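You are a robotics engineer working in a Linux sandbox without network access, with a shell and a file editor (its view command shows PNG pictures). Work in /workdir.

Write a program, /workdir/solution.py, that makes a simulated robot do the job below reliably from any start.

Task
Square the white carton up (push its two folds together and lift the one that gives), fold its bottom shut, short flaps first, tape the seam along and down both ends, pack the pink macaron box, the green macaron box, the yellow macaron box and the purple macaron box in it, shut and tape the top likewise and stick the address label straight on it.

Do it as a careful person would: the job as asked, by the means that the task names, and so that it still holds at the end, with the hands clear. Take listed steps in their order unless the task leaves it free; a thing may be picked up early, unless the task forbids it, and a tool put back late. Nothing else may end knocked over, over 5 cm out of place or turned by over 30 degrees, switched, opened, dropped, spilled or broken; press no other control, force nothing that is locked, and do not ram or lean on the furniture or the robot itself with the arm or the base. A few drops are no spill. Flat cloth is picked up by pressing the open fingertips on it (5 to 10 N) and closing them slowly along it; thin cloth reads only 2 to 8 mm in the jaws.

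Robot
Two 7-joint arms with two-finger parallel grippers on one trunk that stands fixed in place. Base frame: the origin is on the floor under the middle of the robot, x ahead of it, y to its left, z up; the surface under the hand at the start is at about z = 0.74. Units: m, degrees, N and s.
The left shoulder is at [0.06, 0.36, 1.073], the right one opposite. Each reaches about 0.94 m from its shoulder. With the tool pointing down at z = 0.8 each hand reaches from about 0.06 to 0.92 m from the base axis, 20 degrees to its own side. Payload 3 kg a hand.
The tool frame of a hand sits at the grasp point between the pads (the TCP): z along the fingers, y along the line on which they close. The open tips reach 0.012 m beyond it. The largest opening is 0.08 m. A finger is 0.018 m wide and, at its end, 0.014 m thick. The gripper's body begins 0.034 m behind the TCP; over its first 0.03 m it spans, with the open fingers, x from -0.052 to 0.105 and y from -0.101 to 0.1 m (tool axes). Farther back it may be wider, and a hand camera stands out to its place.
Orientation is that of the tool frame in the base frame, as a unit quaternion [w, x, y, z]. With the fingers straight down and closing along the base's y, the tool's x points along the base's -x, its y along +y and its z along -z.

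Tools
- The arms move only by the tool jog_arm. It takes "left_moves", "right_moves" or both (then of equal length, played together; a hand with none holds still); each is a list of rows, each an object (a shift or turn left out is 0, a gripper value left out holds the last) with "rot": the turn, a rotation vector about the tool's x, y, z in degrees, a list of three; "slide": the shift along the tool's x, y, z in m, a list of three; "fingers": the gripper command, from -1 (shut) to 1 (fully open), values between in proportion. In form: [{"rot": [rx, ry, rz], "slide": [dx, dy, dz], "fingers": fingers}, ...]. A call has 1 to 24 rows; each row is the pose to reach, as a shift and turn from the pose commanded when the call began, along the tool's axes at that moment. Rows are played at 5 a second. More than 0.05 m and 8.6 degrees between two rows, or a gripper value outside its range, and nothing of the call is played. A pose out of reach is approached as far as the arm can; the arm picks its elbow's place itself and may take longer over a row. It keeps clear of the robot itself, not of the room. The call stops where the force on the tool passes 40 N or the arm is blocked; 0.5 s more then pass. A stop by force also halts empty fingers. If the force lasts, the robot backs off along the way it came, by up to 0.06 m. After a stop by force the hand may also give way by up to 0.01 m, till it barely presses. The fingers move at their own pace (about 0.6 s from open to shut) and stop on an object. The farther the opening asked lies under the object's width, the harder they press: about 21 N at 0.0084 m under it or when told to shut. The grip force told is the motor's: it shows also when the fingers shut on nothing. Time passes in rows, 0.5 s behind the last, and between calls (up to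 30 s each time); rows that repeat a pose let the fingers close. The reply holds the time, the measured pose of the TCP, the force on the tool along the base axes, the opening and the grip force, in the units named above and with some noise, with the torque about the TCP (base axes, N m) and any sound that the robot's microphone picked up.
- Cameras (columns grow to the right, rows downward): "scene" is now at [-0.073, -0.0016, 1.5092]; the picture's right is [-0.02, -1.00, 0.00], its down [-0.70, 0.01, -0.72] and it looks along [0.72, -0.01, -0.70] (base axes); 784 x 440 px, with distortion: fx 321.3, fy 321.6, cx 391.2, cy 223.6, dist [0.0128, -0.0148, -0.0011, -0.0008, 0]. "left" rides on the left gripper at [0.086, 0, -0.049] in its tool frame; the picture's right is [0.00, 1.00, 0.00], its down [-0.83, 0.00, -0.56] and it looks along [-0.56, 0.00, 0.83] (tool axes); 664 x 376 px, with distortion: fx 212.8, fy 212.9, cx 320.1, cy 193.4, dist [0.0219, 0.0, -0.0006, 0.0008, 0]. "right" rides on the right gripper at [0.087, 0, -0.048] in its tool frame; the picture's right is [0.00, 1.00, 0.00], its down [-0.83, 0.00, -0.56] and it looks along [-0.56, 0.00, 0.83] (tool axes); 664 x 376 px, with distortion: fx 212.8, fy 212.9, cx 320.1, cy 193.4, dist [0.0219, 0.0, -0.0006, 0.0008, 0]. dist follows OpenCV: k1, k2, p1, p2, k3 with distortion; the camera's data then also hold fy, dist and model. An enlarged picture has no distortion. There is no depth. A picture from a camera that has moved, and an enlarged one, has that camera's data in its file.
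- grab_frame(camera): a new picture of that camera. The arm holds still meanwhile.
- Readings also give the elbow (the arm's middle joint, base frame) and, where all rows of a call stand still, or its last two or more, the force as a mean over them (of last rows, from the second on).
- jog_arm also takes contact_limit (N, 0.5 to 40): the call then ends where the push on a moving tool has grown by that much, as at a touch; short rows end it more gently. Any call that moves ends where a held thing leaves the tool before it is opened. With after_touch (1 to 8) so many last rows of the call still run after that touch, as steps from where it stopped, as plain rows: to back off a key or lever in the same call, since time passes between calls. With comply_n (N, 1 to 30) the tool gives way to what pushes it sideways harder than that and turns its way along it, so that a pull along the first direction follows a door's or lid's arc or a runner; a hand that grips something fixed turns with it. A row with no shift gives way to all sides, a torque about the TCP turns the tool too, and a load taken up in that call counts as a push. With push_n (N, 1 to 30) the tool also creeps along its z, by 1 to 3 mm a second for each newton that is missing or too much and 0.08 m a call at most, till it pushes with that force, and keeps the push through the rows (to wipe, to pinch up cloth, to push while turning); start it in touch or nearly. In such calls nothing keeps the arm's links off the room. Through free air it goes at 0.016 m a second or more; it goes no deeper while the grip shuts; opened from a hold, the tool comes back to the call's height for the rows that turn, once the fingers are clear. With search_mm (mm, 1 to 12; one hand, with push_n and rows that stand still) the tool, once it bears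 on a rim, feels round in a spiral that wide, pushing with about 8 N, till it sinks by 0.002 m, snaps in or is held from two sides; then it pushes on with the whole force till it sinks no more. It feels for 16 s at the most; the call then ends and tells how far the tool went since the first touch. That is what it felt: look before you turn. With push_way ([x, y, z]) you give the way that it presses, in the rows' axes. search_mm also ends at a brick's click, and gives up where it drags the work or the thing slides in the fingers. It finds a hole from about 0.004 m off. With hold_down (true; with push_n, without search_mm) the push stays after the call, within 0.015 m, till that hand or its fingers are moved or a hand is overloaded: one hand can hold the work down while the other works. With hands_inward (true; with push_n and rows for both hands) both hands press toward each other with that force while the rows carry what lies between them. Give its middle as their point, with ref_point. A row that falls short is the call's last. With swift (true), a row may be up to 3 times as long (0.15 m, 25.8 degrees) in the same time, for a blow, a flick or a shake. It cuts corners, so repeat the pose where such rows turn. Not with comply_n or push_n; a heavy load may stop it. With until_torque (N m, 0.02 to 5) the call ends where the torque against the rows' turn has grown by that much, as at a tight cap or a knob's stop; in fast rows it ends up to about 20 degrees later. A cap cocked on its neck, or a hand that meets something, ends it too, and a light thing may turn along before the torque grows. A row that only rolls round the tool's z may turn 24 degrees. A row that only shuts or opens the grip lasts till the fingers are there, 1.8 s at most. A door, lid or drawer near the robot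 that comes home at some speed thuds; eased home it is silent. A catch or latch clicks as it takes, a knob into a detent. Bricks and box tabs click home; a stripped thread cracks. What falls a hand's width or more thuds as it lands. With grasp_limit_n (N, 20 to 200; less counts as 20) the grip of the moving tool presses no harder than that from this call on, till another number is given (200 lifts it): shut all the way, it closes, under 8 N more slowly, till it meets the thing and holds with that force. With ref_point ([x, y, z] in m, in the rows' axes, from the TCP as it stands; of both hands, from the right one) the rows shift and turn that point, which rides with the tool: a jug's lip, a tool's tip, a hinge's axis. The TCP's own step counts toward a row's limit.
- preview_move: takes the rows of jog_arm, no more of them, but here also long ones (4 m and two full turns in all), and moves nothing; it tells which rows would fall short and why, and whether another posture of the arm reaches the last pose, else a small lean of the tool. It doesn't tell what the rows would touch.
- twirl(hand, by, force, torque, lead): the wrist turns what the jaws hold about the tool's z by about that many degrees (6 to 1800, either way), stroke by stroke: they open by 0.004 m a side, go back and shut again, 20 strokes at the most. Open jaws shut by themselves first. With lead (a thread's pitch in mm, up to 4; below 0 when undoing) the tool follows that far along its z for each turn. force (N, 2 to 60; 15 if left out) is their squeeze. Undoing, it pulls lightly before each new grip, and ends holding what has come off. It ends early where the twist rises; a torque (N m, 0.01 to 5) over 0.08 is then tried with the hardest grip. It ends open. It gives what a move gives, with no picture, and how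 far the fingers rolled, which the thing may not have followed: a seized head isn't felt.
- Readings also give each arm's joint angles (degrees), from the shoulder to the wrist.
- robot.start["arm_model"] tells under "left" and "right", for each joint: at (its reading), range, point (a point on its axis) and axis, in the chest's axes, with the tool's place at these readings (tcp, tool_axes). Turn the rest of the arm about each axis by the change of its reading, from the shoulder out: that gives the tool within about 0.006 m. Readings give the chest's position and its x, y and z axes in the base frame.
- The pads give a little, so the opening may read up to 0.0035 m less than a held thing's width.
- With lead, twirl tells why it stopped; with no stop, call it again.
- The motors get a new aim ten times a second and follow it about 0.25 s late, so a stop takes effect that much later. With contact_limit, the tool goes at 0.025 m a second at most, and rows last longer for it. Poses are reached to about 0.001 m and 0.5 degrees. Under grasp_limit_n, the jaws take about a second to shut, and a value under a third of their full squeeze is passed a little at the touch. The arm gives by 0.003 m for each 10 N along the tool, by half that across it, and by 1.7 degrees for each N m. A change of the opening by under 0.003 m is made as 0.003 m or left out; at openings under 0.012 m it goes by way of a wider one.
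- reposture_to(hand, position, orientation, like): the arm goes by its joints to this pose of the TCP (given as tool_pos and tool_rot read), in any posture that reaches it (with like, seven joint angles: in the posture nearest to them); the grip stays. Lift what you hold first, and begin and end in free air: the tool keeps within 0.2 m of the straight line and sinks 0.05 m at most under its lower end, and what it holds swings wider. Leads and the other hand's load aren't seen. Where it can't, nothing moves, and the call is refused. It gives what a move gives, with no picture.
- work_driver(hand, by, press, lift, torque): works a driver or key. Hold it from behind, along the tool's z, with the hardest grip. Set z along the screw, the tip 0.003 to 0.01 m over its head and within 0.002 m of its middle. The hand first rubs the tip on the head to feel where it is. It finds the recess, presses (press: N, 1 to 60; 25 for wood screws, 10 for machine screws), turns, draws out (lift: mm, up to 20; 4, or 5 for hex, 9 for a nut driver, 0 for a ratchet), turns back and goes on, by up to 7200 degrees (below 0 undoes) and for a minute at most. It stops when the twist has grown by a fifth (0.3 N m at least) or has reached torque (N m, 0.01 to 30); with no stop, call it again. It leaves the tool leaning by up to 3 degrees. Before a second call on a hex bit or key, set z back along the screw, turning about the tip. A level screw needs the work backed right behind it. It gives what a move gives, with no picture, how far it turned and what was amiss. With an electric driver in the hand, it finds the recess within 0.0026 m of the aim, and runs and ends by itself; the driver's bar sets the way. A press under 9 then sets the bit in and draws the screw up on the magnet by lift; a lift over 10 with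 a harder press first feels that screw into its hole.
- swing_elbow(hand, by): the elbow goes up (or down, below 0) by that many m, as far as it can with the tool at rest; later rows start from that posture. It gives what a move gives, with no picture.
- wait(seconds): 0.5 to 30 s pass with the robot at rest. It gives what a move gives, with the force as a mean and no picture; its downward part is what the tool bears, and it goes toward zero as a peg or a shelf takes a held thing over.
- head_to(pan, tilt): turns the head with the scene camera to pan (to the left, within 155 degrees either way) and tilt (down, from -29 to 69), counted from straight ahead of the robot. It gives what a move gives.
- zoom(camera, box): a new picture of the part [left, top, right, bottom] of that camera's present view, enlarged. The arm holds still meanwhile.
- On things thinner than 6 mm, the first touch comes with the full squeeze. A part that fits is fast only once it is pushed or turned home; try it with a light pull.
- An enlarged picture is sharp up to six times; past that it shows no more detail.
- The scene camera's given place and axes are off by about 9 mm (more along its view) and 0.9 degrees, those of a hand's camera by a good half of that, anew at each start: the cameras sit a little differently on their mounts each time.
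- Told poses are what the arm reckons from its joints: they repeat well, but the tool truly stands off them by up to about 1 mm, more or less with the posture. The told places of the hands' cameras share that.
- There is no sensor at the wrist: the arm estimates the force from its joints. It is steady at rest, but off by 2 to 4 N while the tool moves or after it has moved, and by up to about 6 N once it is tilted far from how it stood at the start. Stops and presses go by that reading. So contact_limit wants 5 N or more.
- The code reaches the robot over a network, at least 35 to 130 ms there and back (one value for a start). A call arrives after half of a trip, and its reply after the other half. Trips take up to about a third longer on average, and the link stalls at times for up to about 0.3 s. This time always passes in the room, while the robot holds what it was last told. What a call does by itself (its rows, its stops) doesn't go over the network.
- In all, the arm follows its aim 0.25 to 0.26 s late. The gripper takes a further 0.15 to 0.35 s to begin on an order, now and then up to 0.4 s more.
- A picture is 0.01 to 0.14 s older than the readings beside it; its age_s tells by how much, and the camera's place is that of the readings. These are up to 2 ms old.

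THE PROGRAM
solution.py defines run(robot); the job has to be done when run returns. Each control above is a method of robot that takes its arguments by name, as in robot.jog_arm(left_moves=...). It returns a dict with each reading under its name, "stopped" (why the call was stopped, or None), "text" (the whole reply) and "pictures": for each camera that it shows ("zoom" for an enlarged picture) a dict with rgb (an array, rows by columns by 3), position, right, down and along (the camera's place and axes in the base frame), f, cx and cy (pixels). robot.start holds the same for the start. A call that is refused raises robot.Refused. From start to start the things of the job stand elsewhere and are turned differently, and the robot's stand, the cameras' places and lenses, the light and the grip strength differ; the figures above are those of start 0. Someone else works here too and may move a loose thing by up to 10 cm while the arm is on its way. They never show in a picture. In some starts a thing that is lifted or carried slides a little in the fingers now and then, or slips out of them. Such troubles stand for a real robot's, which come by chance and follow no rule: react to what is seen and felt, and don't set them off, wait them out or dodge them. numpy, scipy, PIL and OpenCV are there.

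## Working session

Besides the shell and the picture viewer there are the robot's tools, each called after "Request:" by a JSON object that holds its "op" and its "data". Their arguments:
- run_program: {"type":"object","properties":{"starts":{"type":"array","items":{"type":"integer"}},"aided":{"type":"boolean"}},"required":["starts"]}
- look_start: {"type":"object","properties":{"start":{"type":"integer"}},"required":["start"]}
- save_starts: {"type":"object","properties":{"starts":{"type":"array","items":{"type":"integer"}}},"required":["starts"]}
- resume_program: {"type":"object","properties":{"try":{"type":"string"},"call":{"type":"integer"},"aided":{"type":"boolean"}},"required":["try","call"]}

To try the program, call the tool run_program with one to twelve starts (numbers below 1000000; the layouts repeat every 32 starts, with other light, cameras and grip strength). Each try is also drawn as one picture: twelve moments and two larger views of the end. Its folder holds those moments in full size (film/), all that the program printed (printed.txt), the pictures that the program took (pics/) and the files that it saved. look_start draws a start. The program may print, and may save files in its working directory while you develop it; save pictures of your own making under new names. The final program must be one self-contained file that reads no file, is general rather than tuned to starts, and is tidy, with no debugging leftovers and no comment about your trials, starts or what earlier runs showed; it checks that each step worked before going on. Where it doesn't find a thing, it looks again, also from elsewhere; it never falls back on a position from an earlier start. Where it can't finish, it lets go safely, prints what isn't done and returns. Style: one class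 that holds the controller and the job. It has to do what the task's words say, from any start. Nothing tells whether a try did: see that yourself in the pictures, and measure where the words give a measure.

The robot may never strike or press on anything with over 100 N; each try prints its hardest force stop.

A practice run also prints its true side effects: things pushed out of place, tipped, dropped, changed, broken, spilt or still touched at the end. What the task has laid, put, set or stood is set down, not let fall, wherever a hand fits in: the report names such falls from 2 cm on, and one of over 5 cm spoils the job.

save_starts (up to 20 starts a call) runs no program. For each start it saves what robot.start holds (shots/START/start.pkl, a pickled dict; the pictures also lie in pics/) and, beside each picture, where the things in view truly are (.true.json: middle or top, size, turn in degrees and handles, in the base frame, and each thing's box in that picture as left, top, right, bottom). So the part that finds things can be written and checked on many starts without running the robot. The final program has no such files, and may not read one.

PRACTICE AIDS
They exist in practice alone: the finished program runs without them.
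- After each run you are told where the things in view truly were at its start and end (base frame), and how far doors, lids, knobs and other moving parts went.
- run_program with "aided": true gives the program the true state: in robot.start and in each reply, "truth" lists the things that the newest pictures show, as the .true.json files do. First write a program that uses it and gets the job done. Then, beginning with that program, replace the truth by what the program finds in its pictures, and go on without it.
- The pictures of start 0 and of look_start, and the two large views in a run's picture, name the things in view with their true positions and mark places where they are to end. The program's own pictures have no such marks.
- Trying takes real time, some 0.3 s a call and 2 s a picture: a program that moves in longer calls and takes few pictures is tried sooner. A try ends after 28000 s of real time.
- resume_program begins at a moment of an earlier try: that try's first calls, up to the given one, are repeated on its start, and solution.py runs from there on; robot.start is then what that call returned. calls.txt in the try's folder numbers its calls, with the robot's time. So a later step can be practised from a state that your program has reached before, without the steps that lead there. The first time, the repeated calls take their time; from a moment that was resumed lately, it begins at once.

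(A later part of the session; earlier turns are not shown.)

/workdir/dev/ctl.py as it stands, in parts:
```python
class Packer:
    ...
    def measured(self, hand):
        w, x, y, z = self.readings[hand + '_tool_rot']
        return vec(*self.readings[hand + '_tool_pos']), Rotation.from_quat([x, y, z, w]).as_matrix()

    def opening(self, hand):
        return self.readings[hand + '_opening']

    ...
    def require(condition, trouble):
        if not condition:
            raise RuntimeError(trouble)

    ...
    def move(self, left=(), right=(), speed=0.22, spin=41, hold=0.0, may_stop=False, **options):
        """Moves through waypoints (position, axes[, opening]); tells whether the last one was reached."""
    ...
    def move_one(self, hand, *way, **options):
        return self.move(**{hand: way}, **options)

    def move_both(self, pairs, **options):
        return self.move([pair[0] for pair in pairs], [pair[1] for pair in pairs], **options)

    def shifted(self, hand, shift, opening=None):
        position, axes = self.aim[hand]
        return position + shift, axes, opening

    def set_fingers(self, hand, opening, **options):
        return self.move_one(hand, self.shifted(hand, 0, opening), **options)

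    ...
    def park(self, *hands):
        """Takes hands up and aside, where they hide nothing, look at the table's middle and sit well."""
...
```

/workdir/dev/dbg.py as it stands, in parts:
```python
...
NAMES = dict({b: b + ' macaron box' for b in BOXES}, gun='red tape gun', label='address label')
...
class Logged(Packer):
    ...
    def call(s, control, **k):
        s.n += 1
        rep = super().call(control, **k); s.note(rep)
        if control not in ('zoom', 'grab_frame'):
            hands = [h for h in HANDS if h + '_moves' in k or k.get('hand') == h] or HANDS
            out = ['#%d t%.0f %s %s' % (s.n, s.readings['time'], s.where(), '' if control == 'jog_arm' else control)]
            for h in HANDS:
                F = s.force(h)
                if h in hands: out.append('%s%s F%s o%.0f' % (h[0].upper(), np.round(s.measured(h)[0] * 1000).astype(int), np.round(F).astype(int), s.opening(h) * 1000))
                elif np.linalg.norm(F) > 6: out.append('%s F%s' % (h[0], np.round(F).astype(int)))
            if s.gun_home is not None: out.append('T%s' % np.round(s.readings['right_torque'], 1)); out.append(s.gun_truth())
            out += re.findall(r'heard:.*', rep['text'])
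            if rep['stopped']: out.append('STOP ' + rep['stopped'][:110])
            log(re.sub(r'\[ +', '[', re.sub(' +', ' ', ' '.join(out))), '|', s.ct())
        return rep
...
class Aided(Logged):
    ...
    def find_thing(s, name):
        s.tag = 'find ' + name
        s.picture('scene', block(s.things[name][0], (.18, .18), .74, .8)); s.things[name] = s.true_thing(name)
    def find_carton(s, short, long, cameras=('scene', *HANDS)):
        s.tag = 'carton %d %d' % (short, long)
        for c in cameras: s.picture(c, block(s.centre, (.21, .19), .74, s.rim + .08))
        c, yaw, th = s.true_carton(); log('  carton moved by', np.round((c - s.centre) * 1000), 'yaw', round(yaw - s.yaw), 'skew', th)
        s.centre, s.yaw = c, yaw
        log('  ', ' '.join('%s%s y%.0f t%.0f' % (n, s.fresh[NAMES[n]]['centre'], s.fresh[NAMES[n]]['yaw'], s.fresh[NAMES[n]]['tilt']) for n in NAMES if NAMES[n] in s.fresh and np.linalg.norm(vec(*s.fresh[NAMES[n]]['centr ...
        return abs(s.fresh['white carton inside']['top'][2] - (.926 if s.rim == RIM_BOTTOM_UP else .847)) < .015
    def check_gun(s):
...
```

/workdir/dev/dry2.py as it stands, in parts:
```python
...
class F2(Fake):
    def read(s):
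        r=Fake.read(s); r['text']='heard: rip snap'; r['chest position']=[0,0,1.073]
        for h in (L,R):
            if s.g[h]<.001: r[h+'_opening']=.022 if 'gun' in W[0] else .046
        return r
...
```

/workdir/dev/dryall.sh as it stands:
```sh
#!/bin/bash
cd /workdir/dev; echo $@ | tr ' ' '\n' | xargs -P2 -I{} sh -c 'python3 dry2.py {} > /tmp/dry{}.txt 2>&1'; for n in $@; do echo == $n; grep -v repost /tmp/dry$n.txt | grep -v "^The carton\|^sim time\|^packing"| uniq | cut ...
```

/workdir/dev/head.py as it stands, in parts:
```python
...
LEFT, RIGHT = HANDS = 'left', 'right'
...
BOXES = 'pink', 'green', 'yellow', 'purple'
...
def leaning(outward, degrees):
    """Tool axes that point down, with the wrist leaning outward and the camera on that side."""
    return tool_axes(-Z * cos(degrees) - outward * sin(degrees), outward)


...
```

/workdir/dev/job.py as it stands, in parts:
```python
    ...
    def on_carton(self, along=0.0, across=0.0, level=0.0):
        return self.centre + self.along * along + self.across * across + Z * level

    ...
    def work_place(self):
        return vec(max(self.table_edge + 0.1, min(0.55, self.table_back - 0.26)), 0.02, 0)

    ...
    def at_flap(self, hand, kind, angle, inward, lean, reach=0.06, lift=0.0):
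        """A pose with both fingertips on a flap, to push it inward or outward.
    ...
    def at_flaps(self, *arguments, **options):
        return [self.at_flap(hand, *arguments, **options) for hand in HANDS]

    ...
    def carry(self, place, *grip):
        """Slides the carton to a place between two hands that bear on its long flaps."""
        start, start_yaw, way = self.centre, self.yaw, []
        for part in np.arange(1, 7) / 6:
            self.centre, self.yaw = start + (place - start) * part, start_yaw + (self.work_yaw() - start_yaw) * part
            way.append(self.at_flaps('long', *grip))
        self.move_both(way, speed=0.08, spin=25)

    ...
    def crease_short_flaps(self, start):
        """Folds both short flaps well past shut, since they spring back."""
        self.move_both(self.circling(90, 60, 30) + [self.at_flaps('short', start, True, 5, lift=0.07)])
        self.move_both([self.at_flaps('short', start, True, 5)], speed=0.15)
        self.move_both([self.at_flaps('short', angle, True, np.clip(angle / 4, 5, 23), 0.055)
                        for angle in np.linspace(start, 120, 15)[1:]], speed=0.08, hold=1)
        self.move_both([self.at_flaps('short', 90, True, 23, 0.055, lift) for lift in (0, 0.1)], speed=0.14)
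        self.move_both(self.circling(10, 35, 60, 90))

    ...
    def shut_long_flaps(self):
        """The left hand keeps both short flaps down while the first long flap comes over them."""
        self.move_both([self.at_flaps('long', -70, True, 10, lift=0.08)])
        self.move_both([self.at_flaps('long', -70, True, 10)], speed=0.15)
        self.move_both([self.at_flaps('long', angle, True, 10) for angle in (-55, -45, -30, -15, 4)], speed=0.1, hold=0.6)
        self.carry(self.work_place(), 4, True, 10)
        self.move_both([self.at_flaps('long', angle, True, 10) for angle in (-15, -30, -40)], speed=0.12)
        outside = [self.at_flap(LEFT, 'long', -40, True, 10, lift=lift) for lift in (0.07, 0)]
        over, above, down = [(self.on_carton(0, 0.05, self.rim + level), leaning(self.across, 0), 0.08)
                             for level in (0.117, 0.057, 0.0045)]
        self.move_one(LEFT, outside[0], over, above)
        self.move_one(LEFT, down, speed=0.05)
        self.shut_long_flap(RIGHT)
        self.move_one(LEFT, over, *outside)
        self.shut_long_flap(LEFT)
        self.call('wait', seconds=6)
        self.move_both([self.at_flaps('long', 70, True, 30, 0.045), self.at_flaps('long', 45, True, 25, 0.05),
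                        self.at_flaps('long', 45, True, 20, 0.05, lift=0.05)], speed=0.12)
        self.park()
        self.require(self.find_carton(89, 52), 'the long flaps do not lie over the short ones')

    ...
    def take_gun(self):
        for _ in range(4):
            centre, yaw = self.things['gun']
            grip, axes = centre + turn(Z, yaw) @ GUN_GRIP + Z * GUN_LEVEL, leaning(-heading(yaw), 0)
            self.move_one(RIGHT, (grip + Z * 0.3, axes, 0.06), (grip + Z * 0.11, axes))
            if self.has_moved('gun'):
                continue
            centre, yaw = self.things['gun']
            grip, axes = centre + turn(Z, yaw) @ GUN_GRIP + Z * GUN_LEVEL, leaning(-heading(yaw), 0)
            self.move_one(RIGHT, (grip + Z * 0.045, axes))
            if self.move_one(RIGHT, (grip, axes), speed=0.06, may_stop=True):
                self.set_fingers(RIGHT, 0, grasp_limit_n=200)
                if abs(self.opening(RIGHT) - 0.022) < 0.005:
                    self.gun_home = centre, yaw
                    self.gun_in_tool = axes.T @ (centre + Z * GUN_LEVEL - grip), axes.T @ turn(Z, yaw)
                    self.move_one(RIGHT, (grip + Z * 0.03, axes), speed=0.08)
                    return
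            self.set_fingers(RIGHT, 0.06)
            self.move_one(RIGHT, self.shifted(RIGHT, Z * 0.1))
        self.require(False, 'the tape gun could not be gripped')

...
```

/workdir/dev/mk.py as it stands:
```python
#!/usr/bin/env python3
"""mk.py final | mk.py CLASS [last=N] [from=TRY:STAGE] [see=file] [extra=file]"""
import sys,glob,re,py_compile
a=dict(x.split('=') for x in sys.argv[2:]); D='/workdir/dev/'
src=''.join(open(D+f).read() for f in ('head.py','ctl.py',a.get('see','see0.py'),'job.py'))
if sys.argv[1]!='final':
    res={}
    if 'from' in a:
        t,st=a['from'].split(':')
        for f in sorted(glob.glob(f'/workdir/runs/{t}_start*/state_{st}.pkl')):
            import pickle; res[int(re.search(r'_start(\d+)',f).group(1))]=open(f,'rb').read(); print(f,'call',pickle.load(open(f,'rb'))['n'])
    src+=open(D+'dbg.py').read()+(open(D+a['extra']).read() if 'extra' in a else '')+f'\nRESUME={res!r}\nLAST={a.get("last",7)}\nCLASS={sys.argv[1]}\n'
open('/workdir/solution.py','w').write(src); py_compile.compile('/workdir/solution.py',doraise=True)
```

```bash
cd /workdir/dev; python3 - <<'E'
import re
s=open('job.py').read()
s=s.replace("""        self.move_both([self.at_flaps('short', angle, True, np.clip(angle / 4, 5, 23), 0.055)
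                        for angle in np.linspace(start, 120, 15)[1:]], speed=0.08, hold=1)
""","""        self.move_both([self.at_flaps('short', angle, True, np.clip(angle / 4, 5, 23), np.interp(angle, [60, 110], [0.055, 0.048]))
                        for angle in np.linspace(start, 125, 15)[1:]], speed=0.08)
        self.call('wait', seconds=8)
""")
s=s.replace("""for angle in (-55, -45, -30, -15, 4)], speed=0.1, hold=0.6)
        self.carry(self.work_place(), 4, True, 10)
        self.move_both([self.at_flaps('long', angle, True, 10) for angle in (-15, -30, -40)], speed=0.12)
        outside = [self.at_flap(LEFT, 'long', -40, True, 10, lift=lift) for lift in (0.07, 0)]
        over, above, down = [(self.on_carton(0, 0.05, self.rim + level), leaning(self.across, 0), 0.08)
                             for level in (0.117, 0.057, 0.0045)]
        self.move_one(LEFT, outside[0], over, above)
""","""for angle in (-55, -45, -30, -15, 2)], speed=0.1, hold=0.6)
        self.carry(self.work_place(), 2, True, 10)
        self.move_both([self.at_flaps('long', angle, True, 10) for angle in (-15, -30, -40)], speed=0.12)
        self.park()
        self.require(self.find_carton(78, -13), 'the short flaps did not stay down')
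        outside = {hand: [self.at_flap(hand, 'long', -40, True, 10, lift=lift) for lift in (0.07, 0)] for hand in HANDS}
        over, above, down = [(self.on_carton(0, 0.05, self.rim + level), leaning(self.across, 0), 0.08)
                             for level in (0.117, 0.057, 0.0045)]
        self.move([over, above], outside[RIGHT])
""")
s=s.replace("self.move_one(LEFT, over, *outside)","self.move_one(LEFT, over, *outside[LEFT])")
s=s.replace("""                    self.move_one(RIGHT, (grip + Z * 0.03, axes), speed=0.08)
                    return
            self.set_fingers(RIGHT, 0.06)
            self.move_one(RIGHT, self.shifted(RIGHT, Z * 0.1))
""","""                    if self.move_one(RIGHT, (grip + Z * 0.035, axes), speed=0.05, may_stop=True) and self.opening(RIGHT) > 0.019:
                        return
                    self.gun_home = None
            self.set_fingers(RIGHT, 0.06, hold=0.4)
            self.move_one(RIGHT, self.shifted(RIGHT, Z * 0.1))
            self.find_thing('gun')
""")
open('job.py','w').write(s)
s=open('dbg.py').read()
s=s.replace("else .847)","else .748)")
s=s.replace("""            if rep['stopped']: out.append('STOP ' + rep['stopped'][:110])""","""            if rep['stopped']: out.append('STOP ' + rep['stopped'][:110]); open('stops.txt', 'a').write('#%d %s\\n' % (s.n, rep['text']))
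            for b in BOXES:
                t = s.fresh.get(NAMES[b])
                for h in HANDS:
                    if t and .03 < s.opening(h) < .06 and np.linalg.norm(t['centre'] - s.measured(h)[0]) < .06: out.append('%s%s t%.0f' % (b, np.round(s.measured(h)[1].T @ (t['centre'] - s.measured(h)[0]) * 1000).astype(int), t['tilt']))""")
open('dbg.py','w').write(s)
E
./mk.py Aided; ./dryall.sh 0 12 2>&1 | tail -30
```

```text
== 0
== 12
```

Request:
{"op": "run_program", "data": {"starts": [0,13,1,4,10], "aided": true}}

```text
start 0: the program ran to its end; ended at 193 s after 111 calls; force stops 0; side effects: none; picture: runs/026_start0/film.png
truly, at the start (base frame, m): white carton middle [0.615, 0.119, 0.742], turned -71.0 degrees; pink macaron box middle [0.623, 0.31, 0.762], turned -176.0 degrees; white carton inside top [0.568, 0.103, 0.823], turned -71.0 degrees; green macaron box middle [0.604, 0.462, 0.762], turned -57.0 degrees; yellow macaron box middle [0.685, -0.491, 0.762], turned -63.0 degrees; purple macaron box middle [0.852, -0.442, 0.762], turned 114.0 degrees; address label middle [0.795, 0.37, 0.815], turned -111.0 degrees; white carton back bottom flap middle [0.575, -0.063, 0.751], turned to 0.0 degrees (shut 90.0, open 0.0); red tape gun middle [0.677, -0.237, 0.769], turned -3.0 degrees; white carton back wall middle [0.667, -0.032, 0.751], turned to 178.0 degrees (shut 90.0, open 0.0); white carton front bottom flap middle [0.524, 0.088, 0.742], turned to 0.0 degrees (shut 90.0, open 0.0); white carton left bottom flap middle [0.517, 0.123, 0.748], turned to 0.0 degrees (shut 90.0, open 0.0); white carton back top flap middle [0.758, -0.002, 0.751], turned to 0.0 degrees (shut 90.0, open 0.0); rose topped shell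 middle [0.62, 0.755, 0.76], turned -90.0 degrees; shell saucer middle [0.62, 0.755, 0.742], turned -90.0 degrees; white carton left wall middle [0.604, 0.152, 0.748], turned to 2.0 degrees (shut 90.0, open 0.0)
truly, at the end (base frame, m): white carton middle [0.623, 0.098, 0.876], turned 163.0 degrees; pink macaron box middle [0.623, 0.31, 0.762], turned -176.0 degrees; green macaron box middle [0.604, 0.462, 0.762], turned -57.0 degrees; yellow macaron box middle [0.685, -0.491, 0.762], turned -63.0 degrees; purple macaron box middle [0.852, -0.442, 0.762], turned 114.0 degrees; address label middle [0.795, 0.37, 0.815], turned -111.0 degrees; white carton front bottom flap middle [0.613, 0.067, 0.957], turned to 52.9 degrees (shut 90.0, open 0.0); white carton back bottom flap middle [0.579, -0.026, 0.957], turned to 52.9 degrees (shut 90.0, open 0.0); white carton right bottom flap middle [0.523, 0.041, 0.929], turned to 88.8 degrees (shut 90.0, open 0.0); white carton back wall middle [0.57, -0.057, 0.876], turned to 92.4 degrees (shut 90.0, open 0.0); white carton right wall middle [0.484, 0.054, 0.876], turned to 87.6 degrees (shut 90.0, open 0.0); white carton left bottom flap middle [0.67, 0.0, 0.929], turned to 88.8 degrees (shut 90.0, open 0.0); red tape gun middle [0.679, -0.237, 0.769], turned -3.0 degrees; white carton front top flap middle [0.622, 0.097, 0.78], turned to 1.3 degrees (shut 90.0, open 0.0); white carton left wall middle [0.708, -0.013, 0.876], turned to 87.6 degrees (shut 90.0, open 0.0); white carton back top flap middle [0.57, -0.056, 0.78], turned to 1.2 degrees (shut 90.0, open 0.0)
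truly, parts that move: white carton back bottom flap turns from 90 (shut) to 0 (open) degrees: 0 at the start, -78.3 to 90.2 on the way, 52.9 at the end; white carton back wall turns from 90 (shut) to 0 (open) degrees: 178 at the start, 54.5 to 178 on the way, 92.4 at the end; white carton front bottom flap turns from 90 (shut) to 0 (open) degrees: 0 at the start, -78.2 to 90.1 on the way, 52.9 at the end; white carton left bottom flap turns from 90 (shut) to 0 (open) degrees: 0 at the start, 0 to 120.1 on the way, 88.8 at the end; white carton back top flap turns from 90 (shut) to 0 (open) degrees: 0 at the start, 0 to 2.4 on the way, 1.2 at the end; white carton left wall turns from 90 (shut) to 0 (open) degrees: 2 at the start, 2 to 125.5 on the way, 87.6 at the end; white carton left top flap turns from 90 (shut) to 0 (open) degrees: 0 at the start, 0 to 0 on the way, 0 at the end; white carton front top flap turns from 90 (shut) to 0 (open) degrees: 0 at the start, -0.5 to 1.7 on the way, 1.3 at the end
Stopped because the tape did not take on the far end. Not done: tape the bottom; turn the carton upright; pack the boxes; fold the top shut; tape the top; stick the label on

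start 13: the program ran to its end; ended at 195 s after 111 calls; force stops 0; side effects: none; picture: runs/026_start13/film.png
truly, at the start (base frame, m): white carton middle [0.695, 0.13, 0.742], turned -90.0 degrees; pink macaron box middle [0.796, 0.456, 0.762], turned -3.0 degrees; white carton inside top [0.645, 0.13, 0.823], turned -90.0 degrees; green macaron box middle [0.658, 0.355, 0.762], turned -176.0 degrees; yellow macaron box middle [0.835, -0.44, 0.762], turned -38.0 degrees; purple macaron box middle [0.728, -0.408, 0.762], turned 88.0 degrees; address label middle [0.805, 0.35, 0.815], turned -90.0 degrees; red tape gun middle [0.714, -0.251, 0.769], turned 2.0 degrees; white carton right bottom flap middle [0.603, -0.065, 0.745], turned to -0.0 degrees (shut 90.0, open 0.0); white carton back bottom flap middle [0.599, -0.03, 0.751], turned to 0.0 degrees (shut 90.0, open 0.0); white carton left bottom flap middle [0.602, 0.165, 0.748], turned to 0.0 degrees (shut 90.0, open 0.0); white carton right wall middle [0.695, -0.065, 0.745], turned to 2.0 degrees (shut 90.0, open 0.0); white carton back wall middle [0.695, -0.03, 0.751], turned to 178.0 degrees (shut 90.0, open 0.0); white carton front bottom flap middle [0.599, 0.13, 0.742], turned to 0.0 degrees (shut 90.0, open 0.0); white carton left wall middle [0.695, 0.165, 0.748], turned to 2.0 degrees (shut 90.0, open 0.0); white carton back top flap middle [0.791, -0.03, 0.751], turned to 0.0 degrees (shut 90.0, open 0.0)
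truly, at the end (base frame, m): white carton middle [0.624, 0.098, 0.876], turned 163.0 degrees; pink macaron box middle [0.796, 0.456, 0.762], turned -3.0 degrees; white carton inside top [0.6, 0.02, 0.926], turned 163.0 degrees; green macaron box middle [0.658, 0.355, 0.762], turned -176.0 degrees; yellow macaron box middle [0.835, -0.44, 0.762], turned -38.0 degrees; purple macaron box middle [0.728, -0.408, 0.762], turned 88.0 degrees; address label middle [0.805, 0.35, 0.815], turned -90.0 degrees; white carton front bottom flap middle [0.614, 0.067, 0.957], turned to 53.0 degrees (shut 90.0, open 0.0); white carton back bottom flap middle [0.58, -0.025, 0.957], turned to 53.0 degrees (shut 90.0, open 0.0); white carton right bottom flap middle [0.524, 0.041, 0.929], turned to 88.8 degrees (shut 90.0, open 0.0); white carton back wall middle [0.57, -0.057, 0.876], turned to 92.4 degrees (shut 90.0, open 0.0); white carton right wall middle [0.485, 0.054, 0.876], turned to 87.6 degrees (shut 90.0, open 0.0); white carton left bottom flap middle [0.67, 0.0, 0.929], turned to 88.8 degrees (shut 90.0, open 0.0); white carton front top flap middle [0.623, 0.097, 0.78], turned to 1.6 degrees (shut 90.0, open 0.0); white carton left wall middle [0.709, -0.013, 0.876], turned to 87.6 degrees (shut 90.0, open 0.0); red tape gun middle [0.715, -0.25, 0.769], turned 2.0 degrees
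truly, parts that move: white carton right bottom flap turns from 90 (shut) to 0 (open) degrees: -0 at the start, -0 to 119.5 on the way, 88.8 at the end; white carton back bottom flap turns from 90 (shut) to 0 (open) degrees: 0 at the start, -77.7 to 90 on the way, 53 at the end; white carton left bottom flap turns from 90 (shut) to 0 (open) degrees: 0 at the start, 0 to 121.9 on the way, 88.8 at the end; white carton right wall turns from 90 (shut) to 0 (open) degrees: 2 at the start, 2 to 126.3 on the way, 87.6 at the end; white carton back wall turns from 90 (shut) to 0 (open) degrees: 178 at the start, 53.7 to 178 on the way, 92.4 at the end; white carton front bottom flap turns from 90 (shut) to 0 (open) degrees: 0 at the start, -79 to 90 on the way, 53 at the end; white carton left wall turns from 90 (shut) to 0 (open) degrees: 2 at the start, 2 to 126.3 on the way, 87.6 at the end; white carton back top flap turns from 90 (shut) to 0 (open) degrees: 0 at the start, -0.1 to 3.3 on the way, 1.5 at the end
Stopped because the tape did not take on the far end. Not done: tape the bottom; turn the carton upright; pack the boxes; fold the top shut; tape the top; stick the label on

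start 1: the program ran to its end; ended at 569 s after 314 calls; force stops 0; side effects: none; picture: runs/026_start1/film.png
truly, at the start (base frame, m): white carton middle [0.596, 0.204, 0.742], turned -86.0 degrees; pink macaron box middle [0.575, 0.362, 0.762], turned 1.0 degrees; white carton inside top [0.547, 0.201, 0.823], turned -86.0 degrees; green macaron box middle [0.519, 0.527, 0.762], turned 130.0 degrees; yellow macaron box middle [0.721, -0.419, 0.762], turned 26.0 degrees; purple macaron box middle [0.745, -0.325, 0.762], turned -1.0 degrees; address label middle [0.755, 0.4, 0.815], turned -90.0 degrees; white carton back bottom flap middle [0.511, 0.038, 0.751], turned to 0.0 degrees (shut 90.0, open 0.0); white carton back wall middle [0.608, 0.045, 0.751], turned to 178.0 degrees (shut 90.0, open 0.0); white carton back top flap middle [0.704, 0.052, 0.751], turned to 0.0 degrees (shut 90.0, open 0.0); red tape gun middle [0.664, -0.201, 0.769], turned 2.0 degrees; white carton front bottom flap middle [0.5, 0.197, 0.742], turned to 0.0 degrees (shut 90.0, open 0.0); white carton left bottom flap middle [0.501, 0.232, 0.748], turned to 0.0 degrees (shut 90.0, open 0.0); white carton left wall middle [0.593, 0.239, 0.748], turned to 2.0 degrees (shut 90.0, open 0.0); label feeder middle [0.781, 0.4, 0.777], turned -90.0 degrees; white carton left top flap middle [0.686, 0.246, 0.748], turned to 0.0 degrees (shut 90.0, open 0.0)
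truly, at the end (base frame, m): white carton middle [0.563, 0.103, 0.797], turned -10.0 degrees; pink macaron box middle [0.639, 0.007, 0.77], turned -100.0 degrees; white carton inside top [0.549, 0.022, 0.748], turned -10.0 degrees; green macaron box middle [0.465, 0.036, 0.77], turned 80.0 degrees; purple macaron box middle [0.521, 0.025, 0.769], turned 81.0 degrees; address label middle [0.56, 0.054, 0.855], turned -100.0 degrees; white carton front top flap middle [0.556, 0.063, 0.853], turned to 90.2 degrees (shut 90.0, open 0.0); white carton left top flap middle [0.477, 0.036, 0.849], turned to 89.9 degrees (shut 90.0, open 0.0); white carton back top flap middle [0.548, -0.019, 0.853], turned to 90.0 degrees (shut 90.0, open 0.0); white carton back wall middle [0.541, -0.06, 0.797], turned to 92.4 degrees (shut 90.0, open 0.0); white carton right top flap middle [0.627, 0.007, 0.849], turned to 89.9 degrees (shut 90.0, open 0.0); red tape gun middle [0.664, -0.197, 0.769], turned 2.0 degrees; white carton left wall middle [0.437, 0.042, 0.797], turned to 87.6 degrees (shut 90.0, open 0.0); white carton front bottom flap middle [0.556, 0.063, 0.742], turned to 90.0 degrees (shut 90.0, open 0.0); label feeder middle [0.781, 0.4, 0.777], turned -90.0 degrees
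truly, parts that move: white carton back bottom flap turns from 90 (shut) to 0 (open) degrees: 0 at the start, -78.5 to 90.3 on the way, 90 at the end; white carton back wall turns from 90 (shut) to 0 (open) degrees: 178 at the start, 54.2 to 178 on the way, 92.4 at the end; white carton back top flap turns from 90 (shut) to 0 (open) degrees: 0 at the start, -86.9 to 90.3 on the way, 90 at the end; white carton front bottom flap turns from 90 (shut) to 0 (open) degrees: 0 at the start, -78.5 to 90.3 on the way, 90 at the end; white carton left bottom flap turns from 90 (shut) to 0 (open) degrees: 0 at the start, 0 to 119.8 on the way, 89.7 at the end; white carton left wall turns from 90 (shut) to 0 (open) degrees: 2 at the start, 2 to 125.8 on the way, 87.6 at the end; white carton left top flap turns from 90 (shut) to 0 (open) degrees: 0 at the start, -97.9 to 123.3 on the way, 89.9 at the end; white carton front top flap turns from 90 (shut) to 0 (open) degrees: 0 at the start, -86.9 to 90.3 on the way, 90.2 at the end
The carton is packed, taped and labelled.

start 4: the program ran to its end; ended at 180 s after 100 calls; force stops 0; side effects: none; picture: runs/026_start4/film.png
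truly, at the start (base frame, m): pink macaron box middle [0.572, 0.343, 0.762], turned 4.0 degrees; white carton inside top [0.567, 0.128, 0.823], turned -90.0 degrees; green macaron box middle [0.593, 0.518, 0.762], turned 108.0 degrees; yellow macaron box middle [0.556, -0.385, 0.762], turned 76.0 degrees; purple macaron box middle [0.749, -0.423, 0.762], turned 172.0 degrees; address label middle [0.752, 0.393, 0.815], turned -67.0 degrees; red tape gun middle [0.748, -0.202, 0.769], turned -3.0 degrees; white carton left bottom flap middle [0.525, 0.163, 0.748], turned to 0.0 degrees (shut 90.0, open 0.0); white carton back wall middle [0.617, -0.032, 0.751], turned to 178.0 degrees (shut 90.0, open 0.0); white carton right bottom flap middle [0.524, -0.067, 0.745], turned to -0.0 degrees (shut 90.0, open 0.0); white carton back bottom flap middle [0.521, -0.032, 0.751], turned to 0.0 degrees (shut 90.0, open 0.0); white carton back top flap middle [0.713, -0.032, 0.751], turned to 0.0 degrees (shut 90.0, open 0.0); white carton front bottom flap middle [0.521, 0.128, 0.742], turned to 0.0 degrees (shut 90.0, open 0.0); white carton left wall middle [0.617, 0.163, 0.748], turned to 2.0 degrees (shut 90.0, open 0.0); white carton left top flap middle [0.709, 0.163, 0.748], turned to 0.0 degrees (shut 90.0, open 0.0); white carton front top flap middle [0.713, 0.128, 0.742], turned to 0.0 degrees (shut 90.0, open 0.0)
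truly, at the end (base frame, m): white carton middle [0.622, 0.096, 0.876], turned 164.0 degrees; pink macaron box middle [0.572, 0.343, 0.762], turned 4.0 degrees; white carton inside top [0.6, 0.017, 0.926], turned 164.0 degrees; green macaron box middle [0.593, 0.518, 0.762], turned 108.0 degrees; yellow macaron box middle [0.556, -0.385, 0.762], turned 76.0 degrees; purple macaron box middle [0.749, -0.423, 0.762], turned 172.0 degrees; address label middle [0.752, 0.393, 0.815], turned -67.0 degrees; white carton front bottom flap middle [0.613, 0.065, 0.957], turned to 53.0 degrees (shut 90.0, open 0.0); white carton back bottom flap middle [0.58, -0.028, 0.957], turned to 53.0 degrees (shut 90.0, open 0.0); white carton right bottom flap middle [0.523, 0.038, 0.929], turned to 88.8 degrees (shut 90.0, open 0.0); white carton back wall middle [0.571, -0.059, 0.876], turned to 92.4 degrees (shut 90.0, open 0.0); white carton right wall middle [0.484, 0.05, 0.876], turned to 87.6 degrees (shut 90.0, open 0.0); white carton left bottom flap middle [0.67, -0.001, 0.929], turned to 88.8 degrees (shut 90.0, open 0.0); white carton front top flap middle [0.622, 0.095, 0.78], turned to 1.4 degrees (shut 90.0, open 0.0); white carton left wall middle [0.709, -0.014, 0.876], turned to 87.6 degrees (shut 90.0, open 0.0); white carton back top flap middle [0.571, -0.058, 0.78], turned to 1.5 degrees (shut 90.0, open 0.0)
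truly, parts that move: white carton left bottom flap turns from 90 (shut) to 0 (open) degrees: 0 at the start, 0 to 119.5 on the way, 88.8 at the end; white carton back wall turns from 90 (shut) to 0 (open) degrees: 178 at the start, 53.7 to 178 on the way, 92.4 at the end; white carton right bottom flap turns from 90 (shut) to 0 (open) degrees: -0 at the start, -0 to 120.9 on the way, 88.8 at the end; white carton back bottom flap turns from 90 (shut) to 0 (open) degrees: 0 at the start, -78.2 to 90 on the way, 53 at the end; white carton back top flap turns from 90 (shut) to 0 (open) degrees: 0 at the start, -0.2 to 2.8 on the way, 1.5 at the end; white carton front bottom flap turns from 90 (shut) to 0 (open) degrees: 0 at the start, -78.4 to 90 on the way, 53 at the end; white carton left wall turns from 90 (shut) to 0 (open) degrees: 2 at the start, 2 to 126.3 on the way, 87.6 at the end; white carton left top flap turns from 90 (shut) to 0 (open) degrees: 0 at the start, 0 to 0 on the way, 0 at the end
Stopped because stopped in row 21 (right hand): the arm was blocked; the commanded pose is now the measured one. Not done: tape the bottom; turn the carton upright; pack the boxes; fold the top shut; tape the top; stick the label on

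start 10: the program ran to its end; ended at 28 s after 23 calls; force stops 0; side effects: pc purple was dropped, not set down; purple macaron box was let fall 8 cm into its place; picture: runs/026_start10/film.png
truly, at the start (base frame, m): white carton middle [0.645, 0.18, 0.742], turned -90.0 degrees; pink macaron box middle [0.64, 0.382, 0.762], turned -63.0 degrees; white carton inside top [0.595, 0.18, 0.823], turned -90.0 degrees; green macaron box middle [0.566, 0.515, 0.762], turned -15.0 degrees; yellow macaron box middle [0.591, -0.398, 0.762], turned 63.0 degrees; purple macaron box middle [0.851, -0.033, 0.762], turned -86.0 degrees; address label middle [0.755, 0.4, 0.815], turned -90.0 degrees; white carton back bottom flap middle [0.549, 0.02, 0.751], turned to 0.0 degrees (shut 90.0, open 0.0); white carton back wall middle [0.645, 0.02, 0.751], turned to 178.0 degrees (shut 90.0, open 0.0); white carton left bottom flap middle [0.553, 0.215, 0.748], turned to 0.0 degrees (shut 90.0, open 0.0); red tape gun middle [0.664, -0.201, 0.769], turned 2.0 degrees; label feeder middle [0.781, 0.4, 0.777], turned -90.0 degrees; white carton left wall middle [0.645, 0.215, 0.748], turned to 2.0 degrees (shut 90.0, open 0.0); white carton front bottom flap middle [0.549, 0.18, 0.742], turned to 0.0 degrees (shut 90.0, open 0.0); white carton back top flap middle [0.741, 0.02, 0.751], turned to 0.0 degrees (shut 90.0, open 0.0); white carton left top flap middle [0.737, 0.215, 0.748], turned to 0.0 degrees (shut 90.0, open 0.0)
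truly, at the end (base frame, m): white carton middle [0.645, 0.18, 0.742], turned -90.0 degrees; pink macaron box middle [0.64, 0.382, 0.762], turned -63.0 degrees; white carton inside top [0.595, 0.18, 0.823], turned -90.0 degrees; green macaron box middle [0.566, 0.515, 0.762], turned -15.0 degrees; yellow macaron box middle [0.591, -0.398, 0.762], turned 63.0 degrees; purple macaron box middle [0.846, -0.129, 0.762], turned -90.0 degrees; address label middle [0.755, 0.4, 0.815], turned -90.0 degrees; white carton left bottom flap middle [0.553, 0.215, 0.748], turned to 0.0 degrees (shut 90.0, open 0.0); red tape gun middle [0.664, -0.201, 0.769], turned 2.0 degrees; white carton front bottom flap middle [0.549, 0.18, 0.742], turned to 0.0 degrees (shut 90.0, open 0.0); white carton left wall middle [0.645, 0.215, 0.748], turned to 2.0 degrees (shut 90.0, open 0.0); white carton left top flap middle [0.737, 0.215, 0.748], turned to 0.0 degrees (shut 90.0, open 0.0); label feeder middle [0.781, 0.4, 0.777], turned -90.0 degrees; white carton front top flap middle [0.741, 0.18, 0.742], turned to 0.0 degrees (shut 90.0, open 0.0)
truly, parts that move: white carton back bottom flap turns from 90 (shut) to 0 (open) degrees: 0 at the start, 0 to 0 on the way, 0 at the end; white carton back wall turns from 90 (shut) to 0 (open) degrees: 178 at the start, 178 to 178 on the way, 178 at the end; white carton left bottom flap turns from 90 (shut) to 0 (open) degrees: 0 at the start, 0 to 0 on the way, 0 at the end; white carton left wall turns from 90 (shut) to 0 (open) degrees: 2 at the start, 2 to 2 on the way, 2 at the end; white carton front bottom flap turns from 90 (shut) to 0 (open) degrees: 0 at the start, 0 to 0 on the way, 0 at the end; white carton back top flap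 turns from 90 (shut) to 0 (open) degrees: 0 at the start, 0 to 0 on the way, 0 at the end; white carton left top flap turns from 90 (shut) to 0 (open) degrees: 0 at the start, 0 to 0 on the way, 0 at the end; white carton front top flap turns from 90 (shut) to 0 (open) degrees: 0 at the start, 0 to 0 on the way, 0 at the end
Stopped because stopped in row 11 (right hand): the held thing left the tool; the commanded pose is now the measured one. Not done: square the carton up; fold its bottom shut; tape the bottom; turn the carton upright; pack the boxes; fold the top shut; tape the top; stick the label on
```

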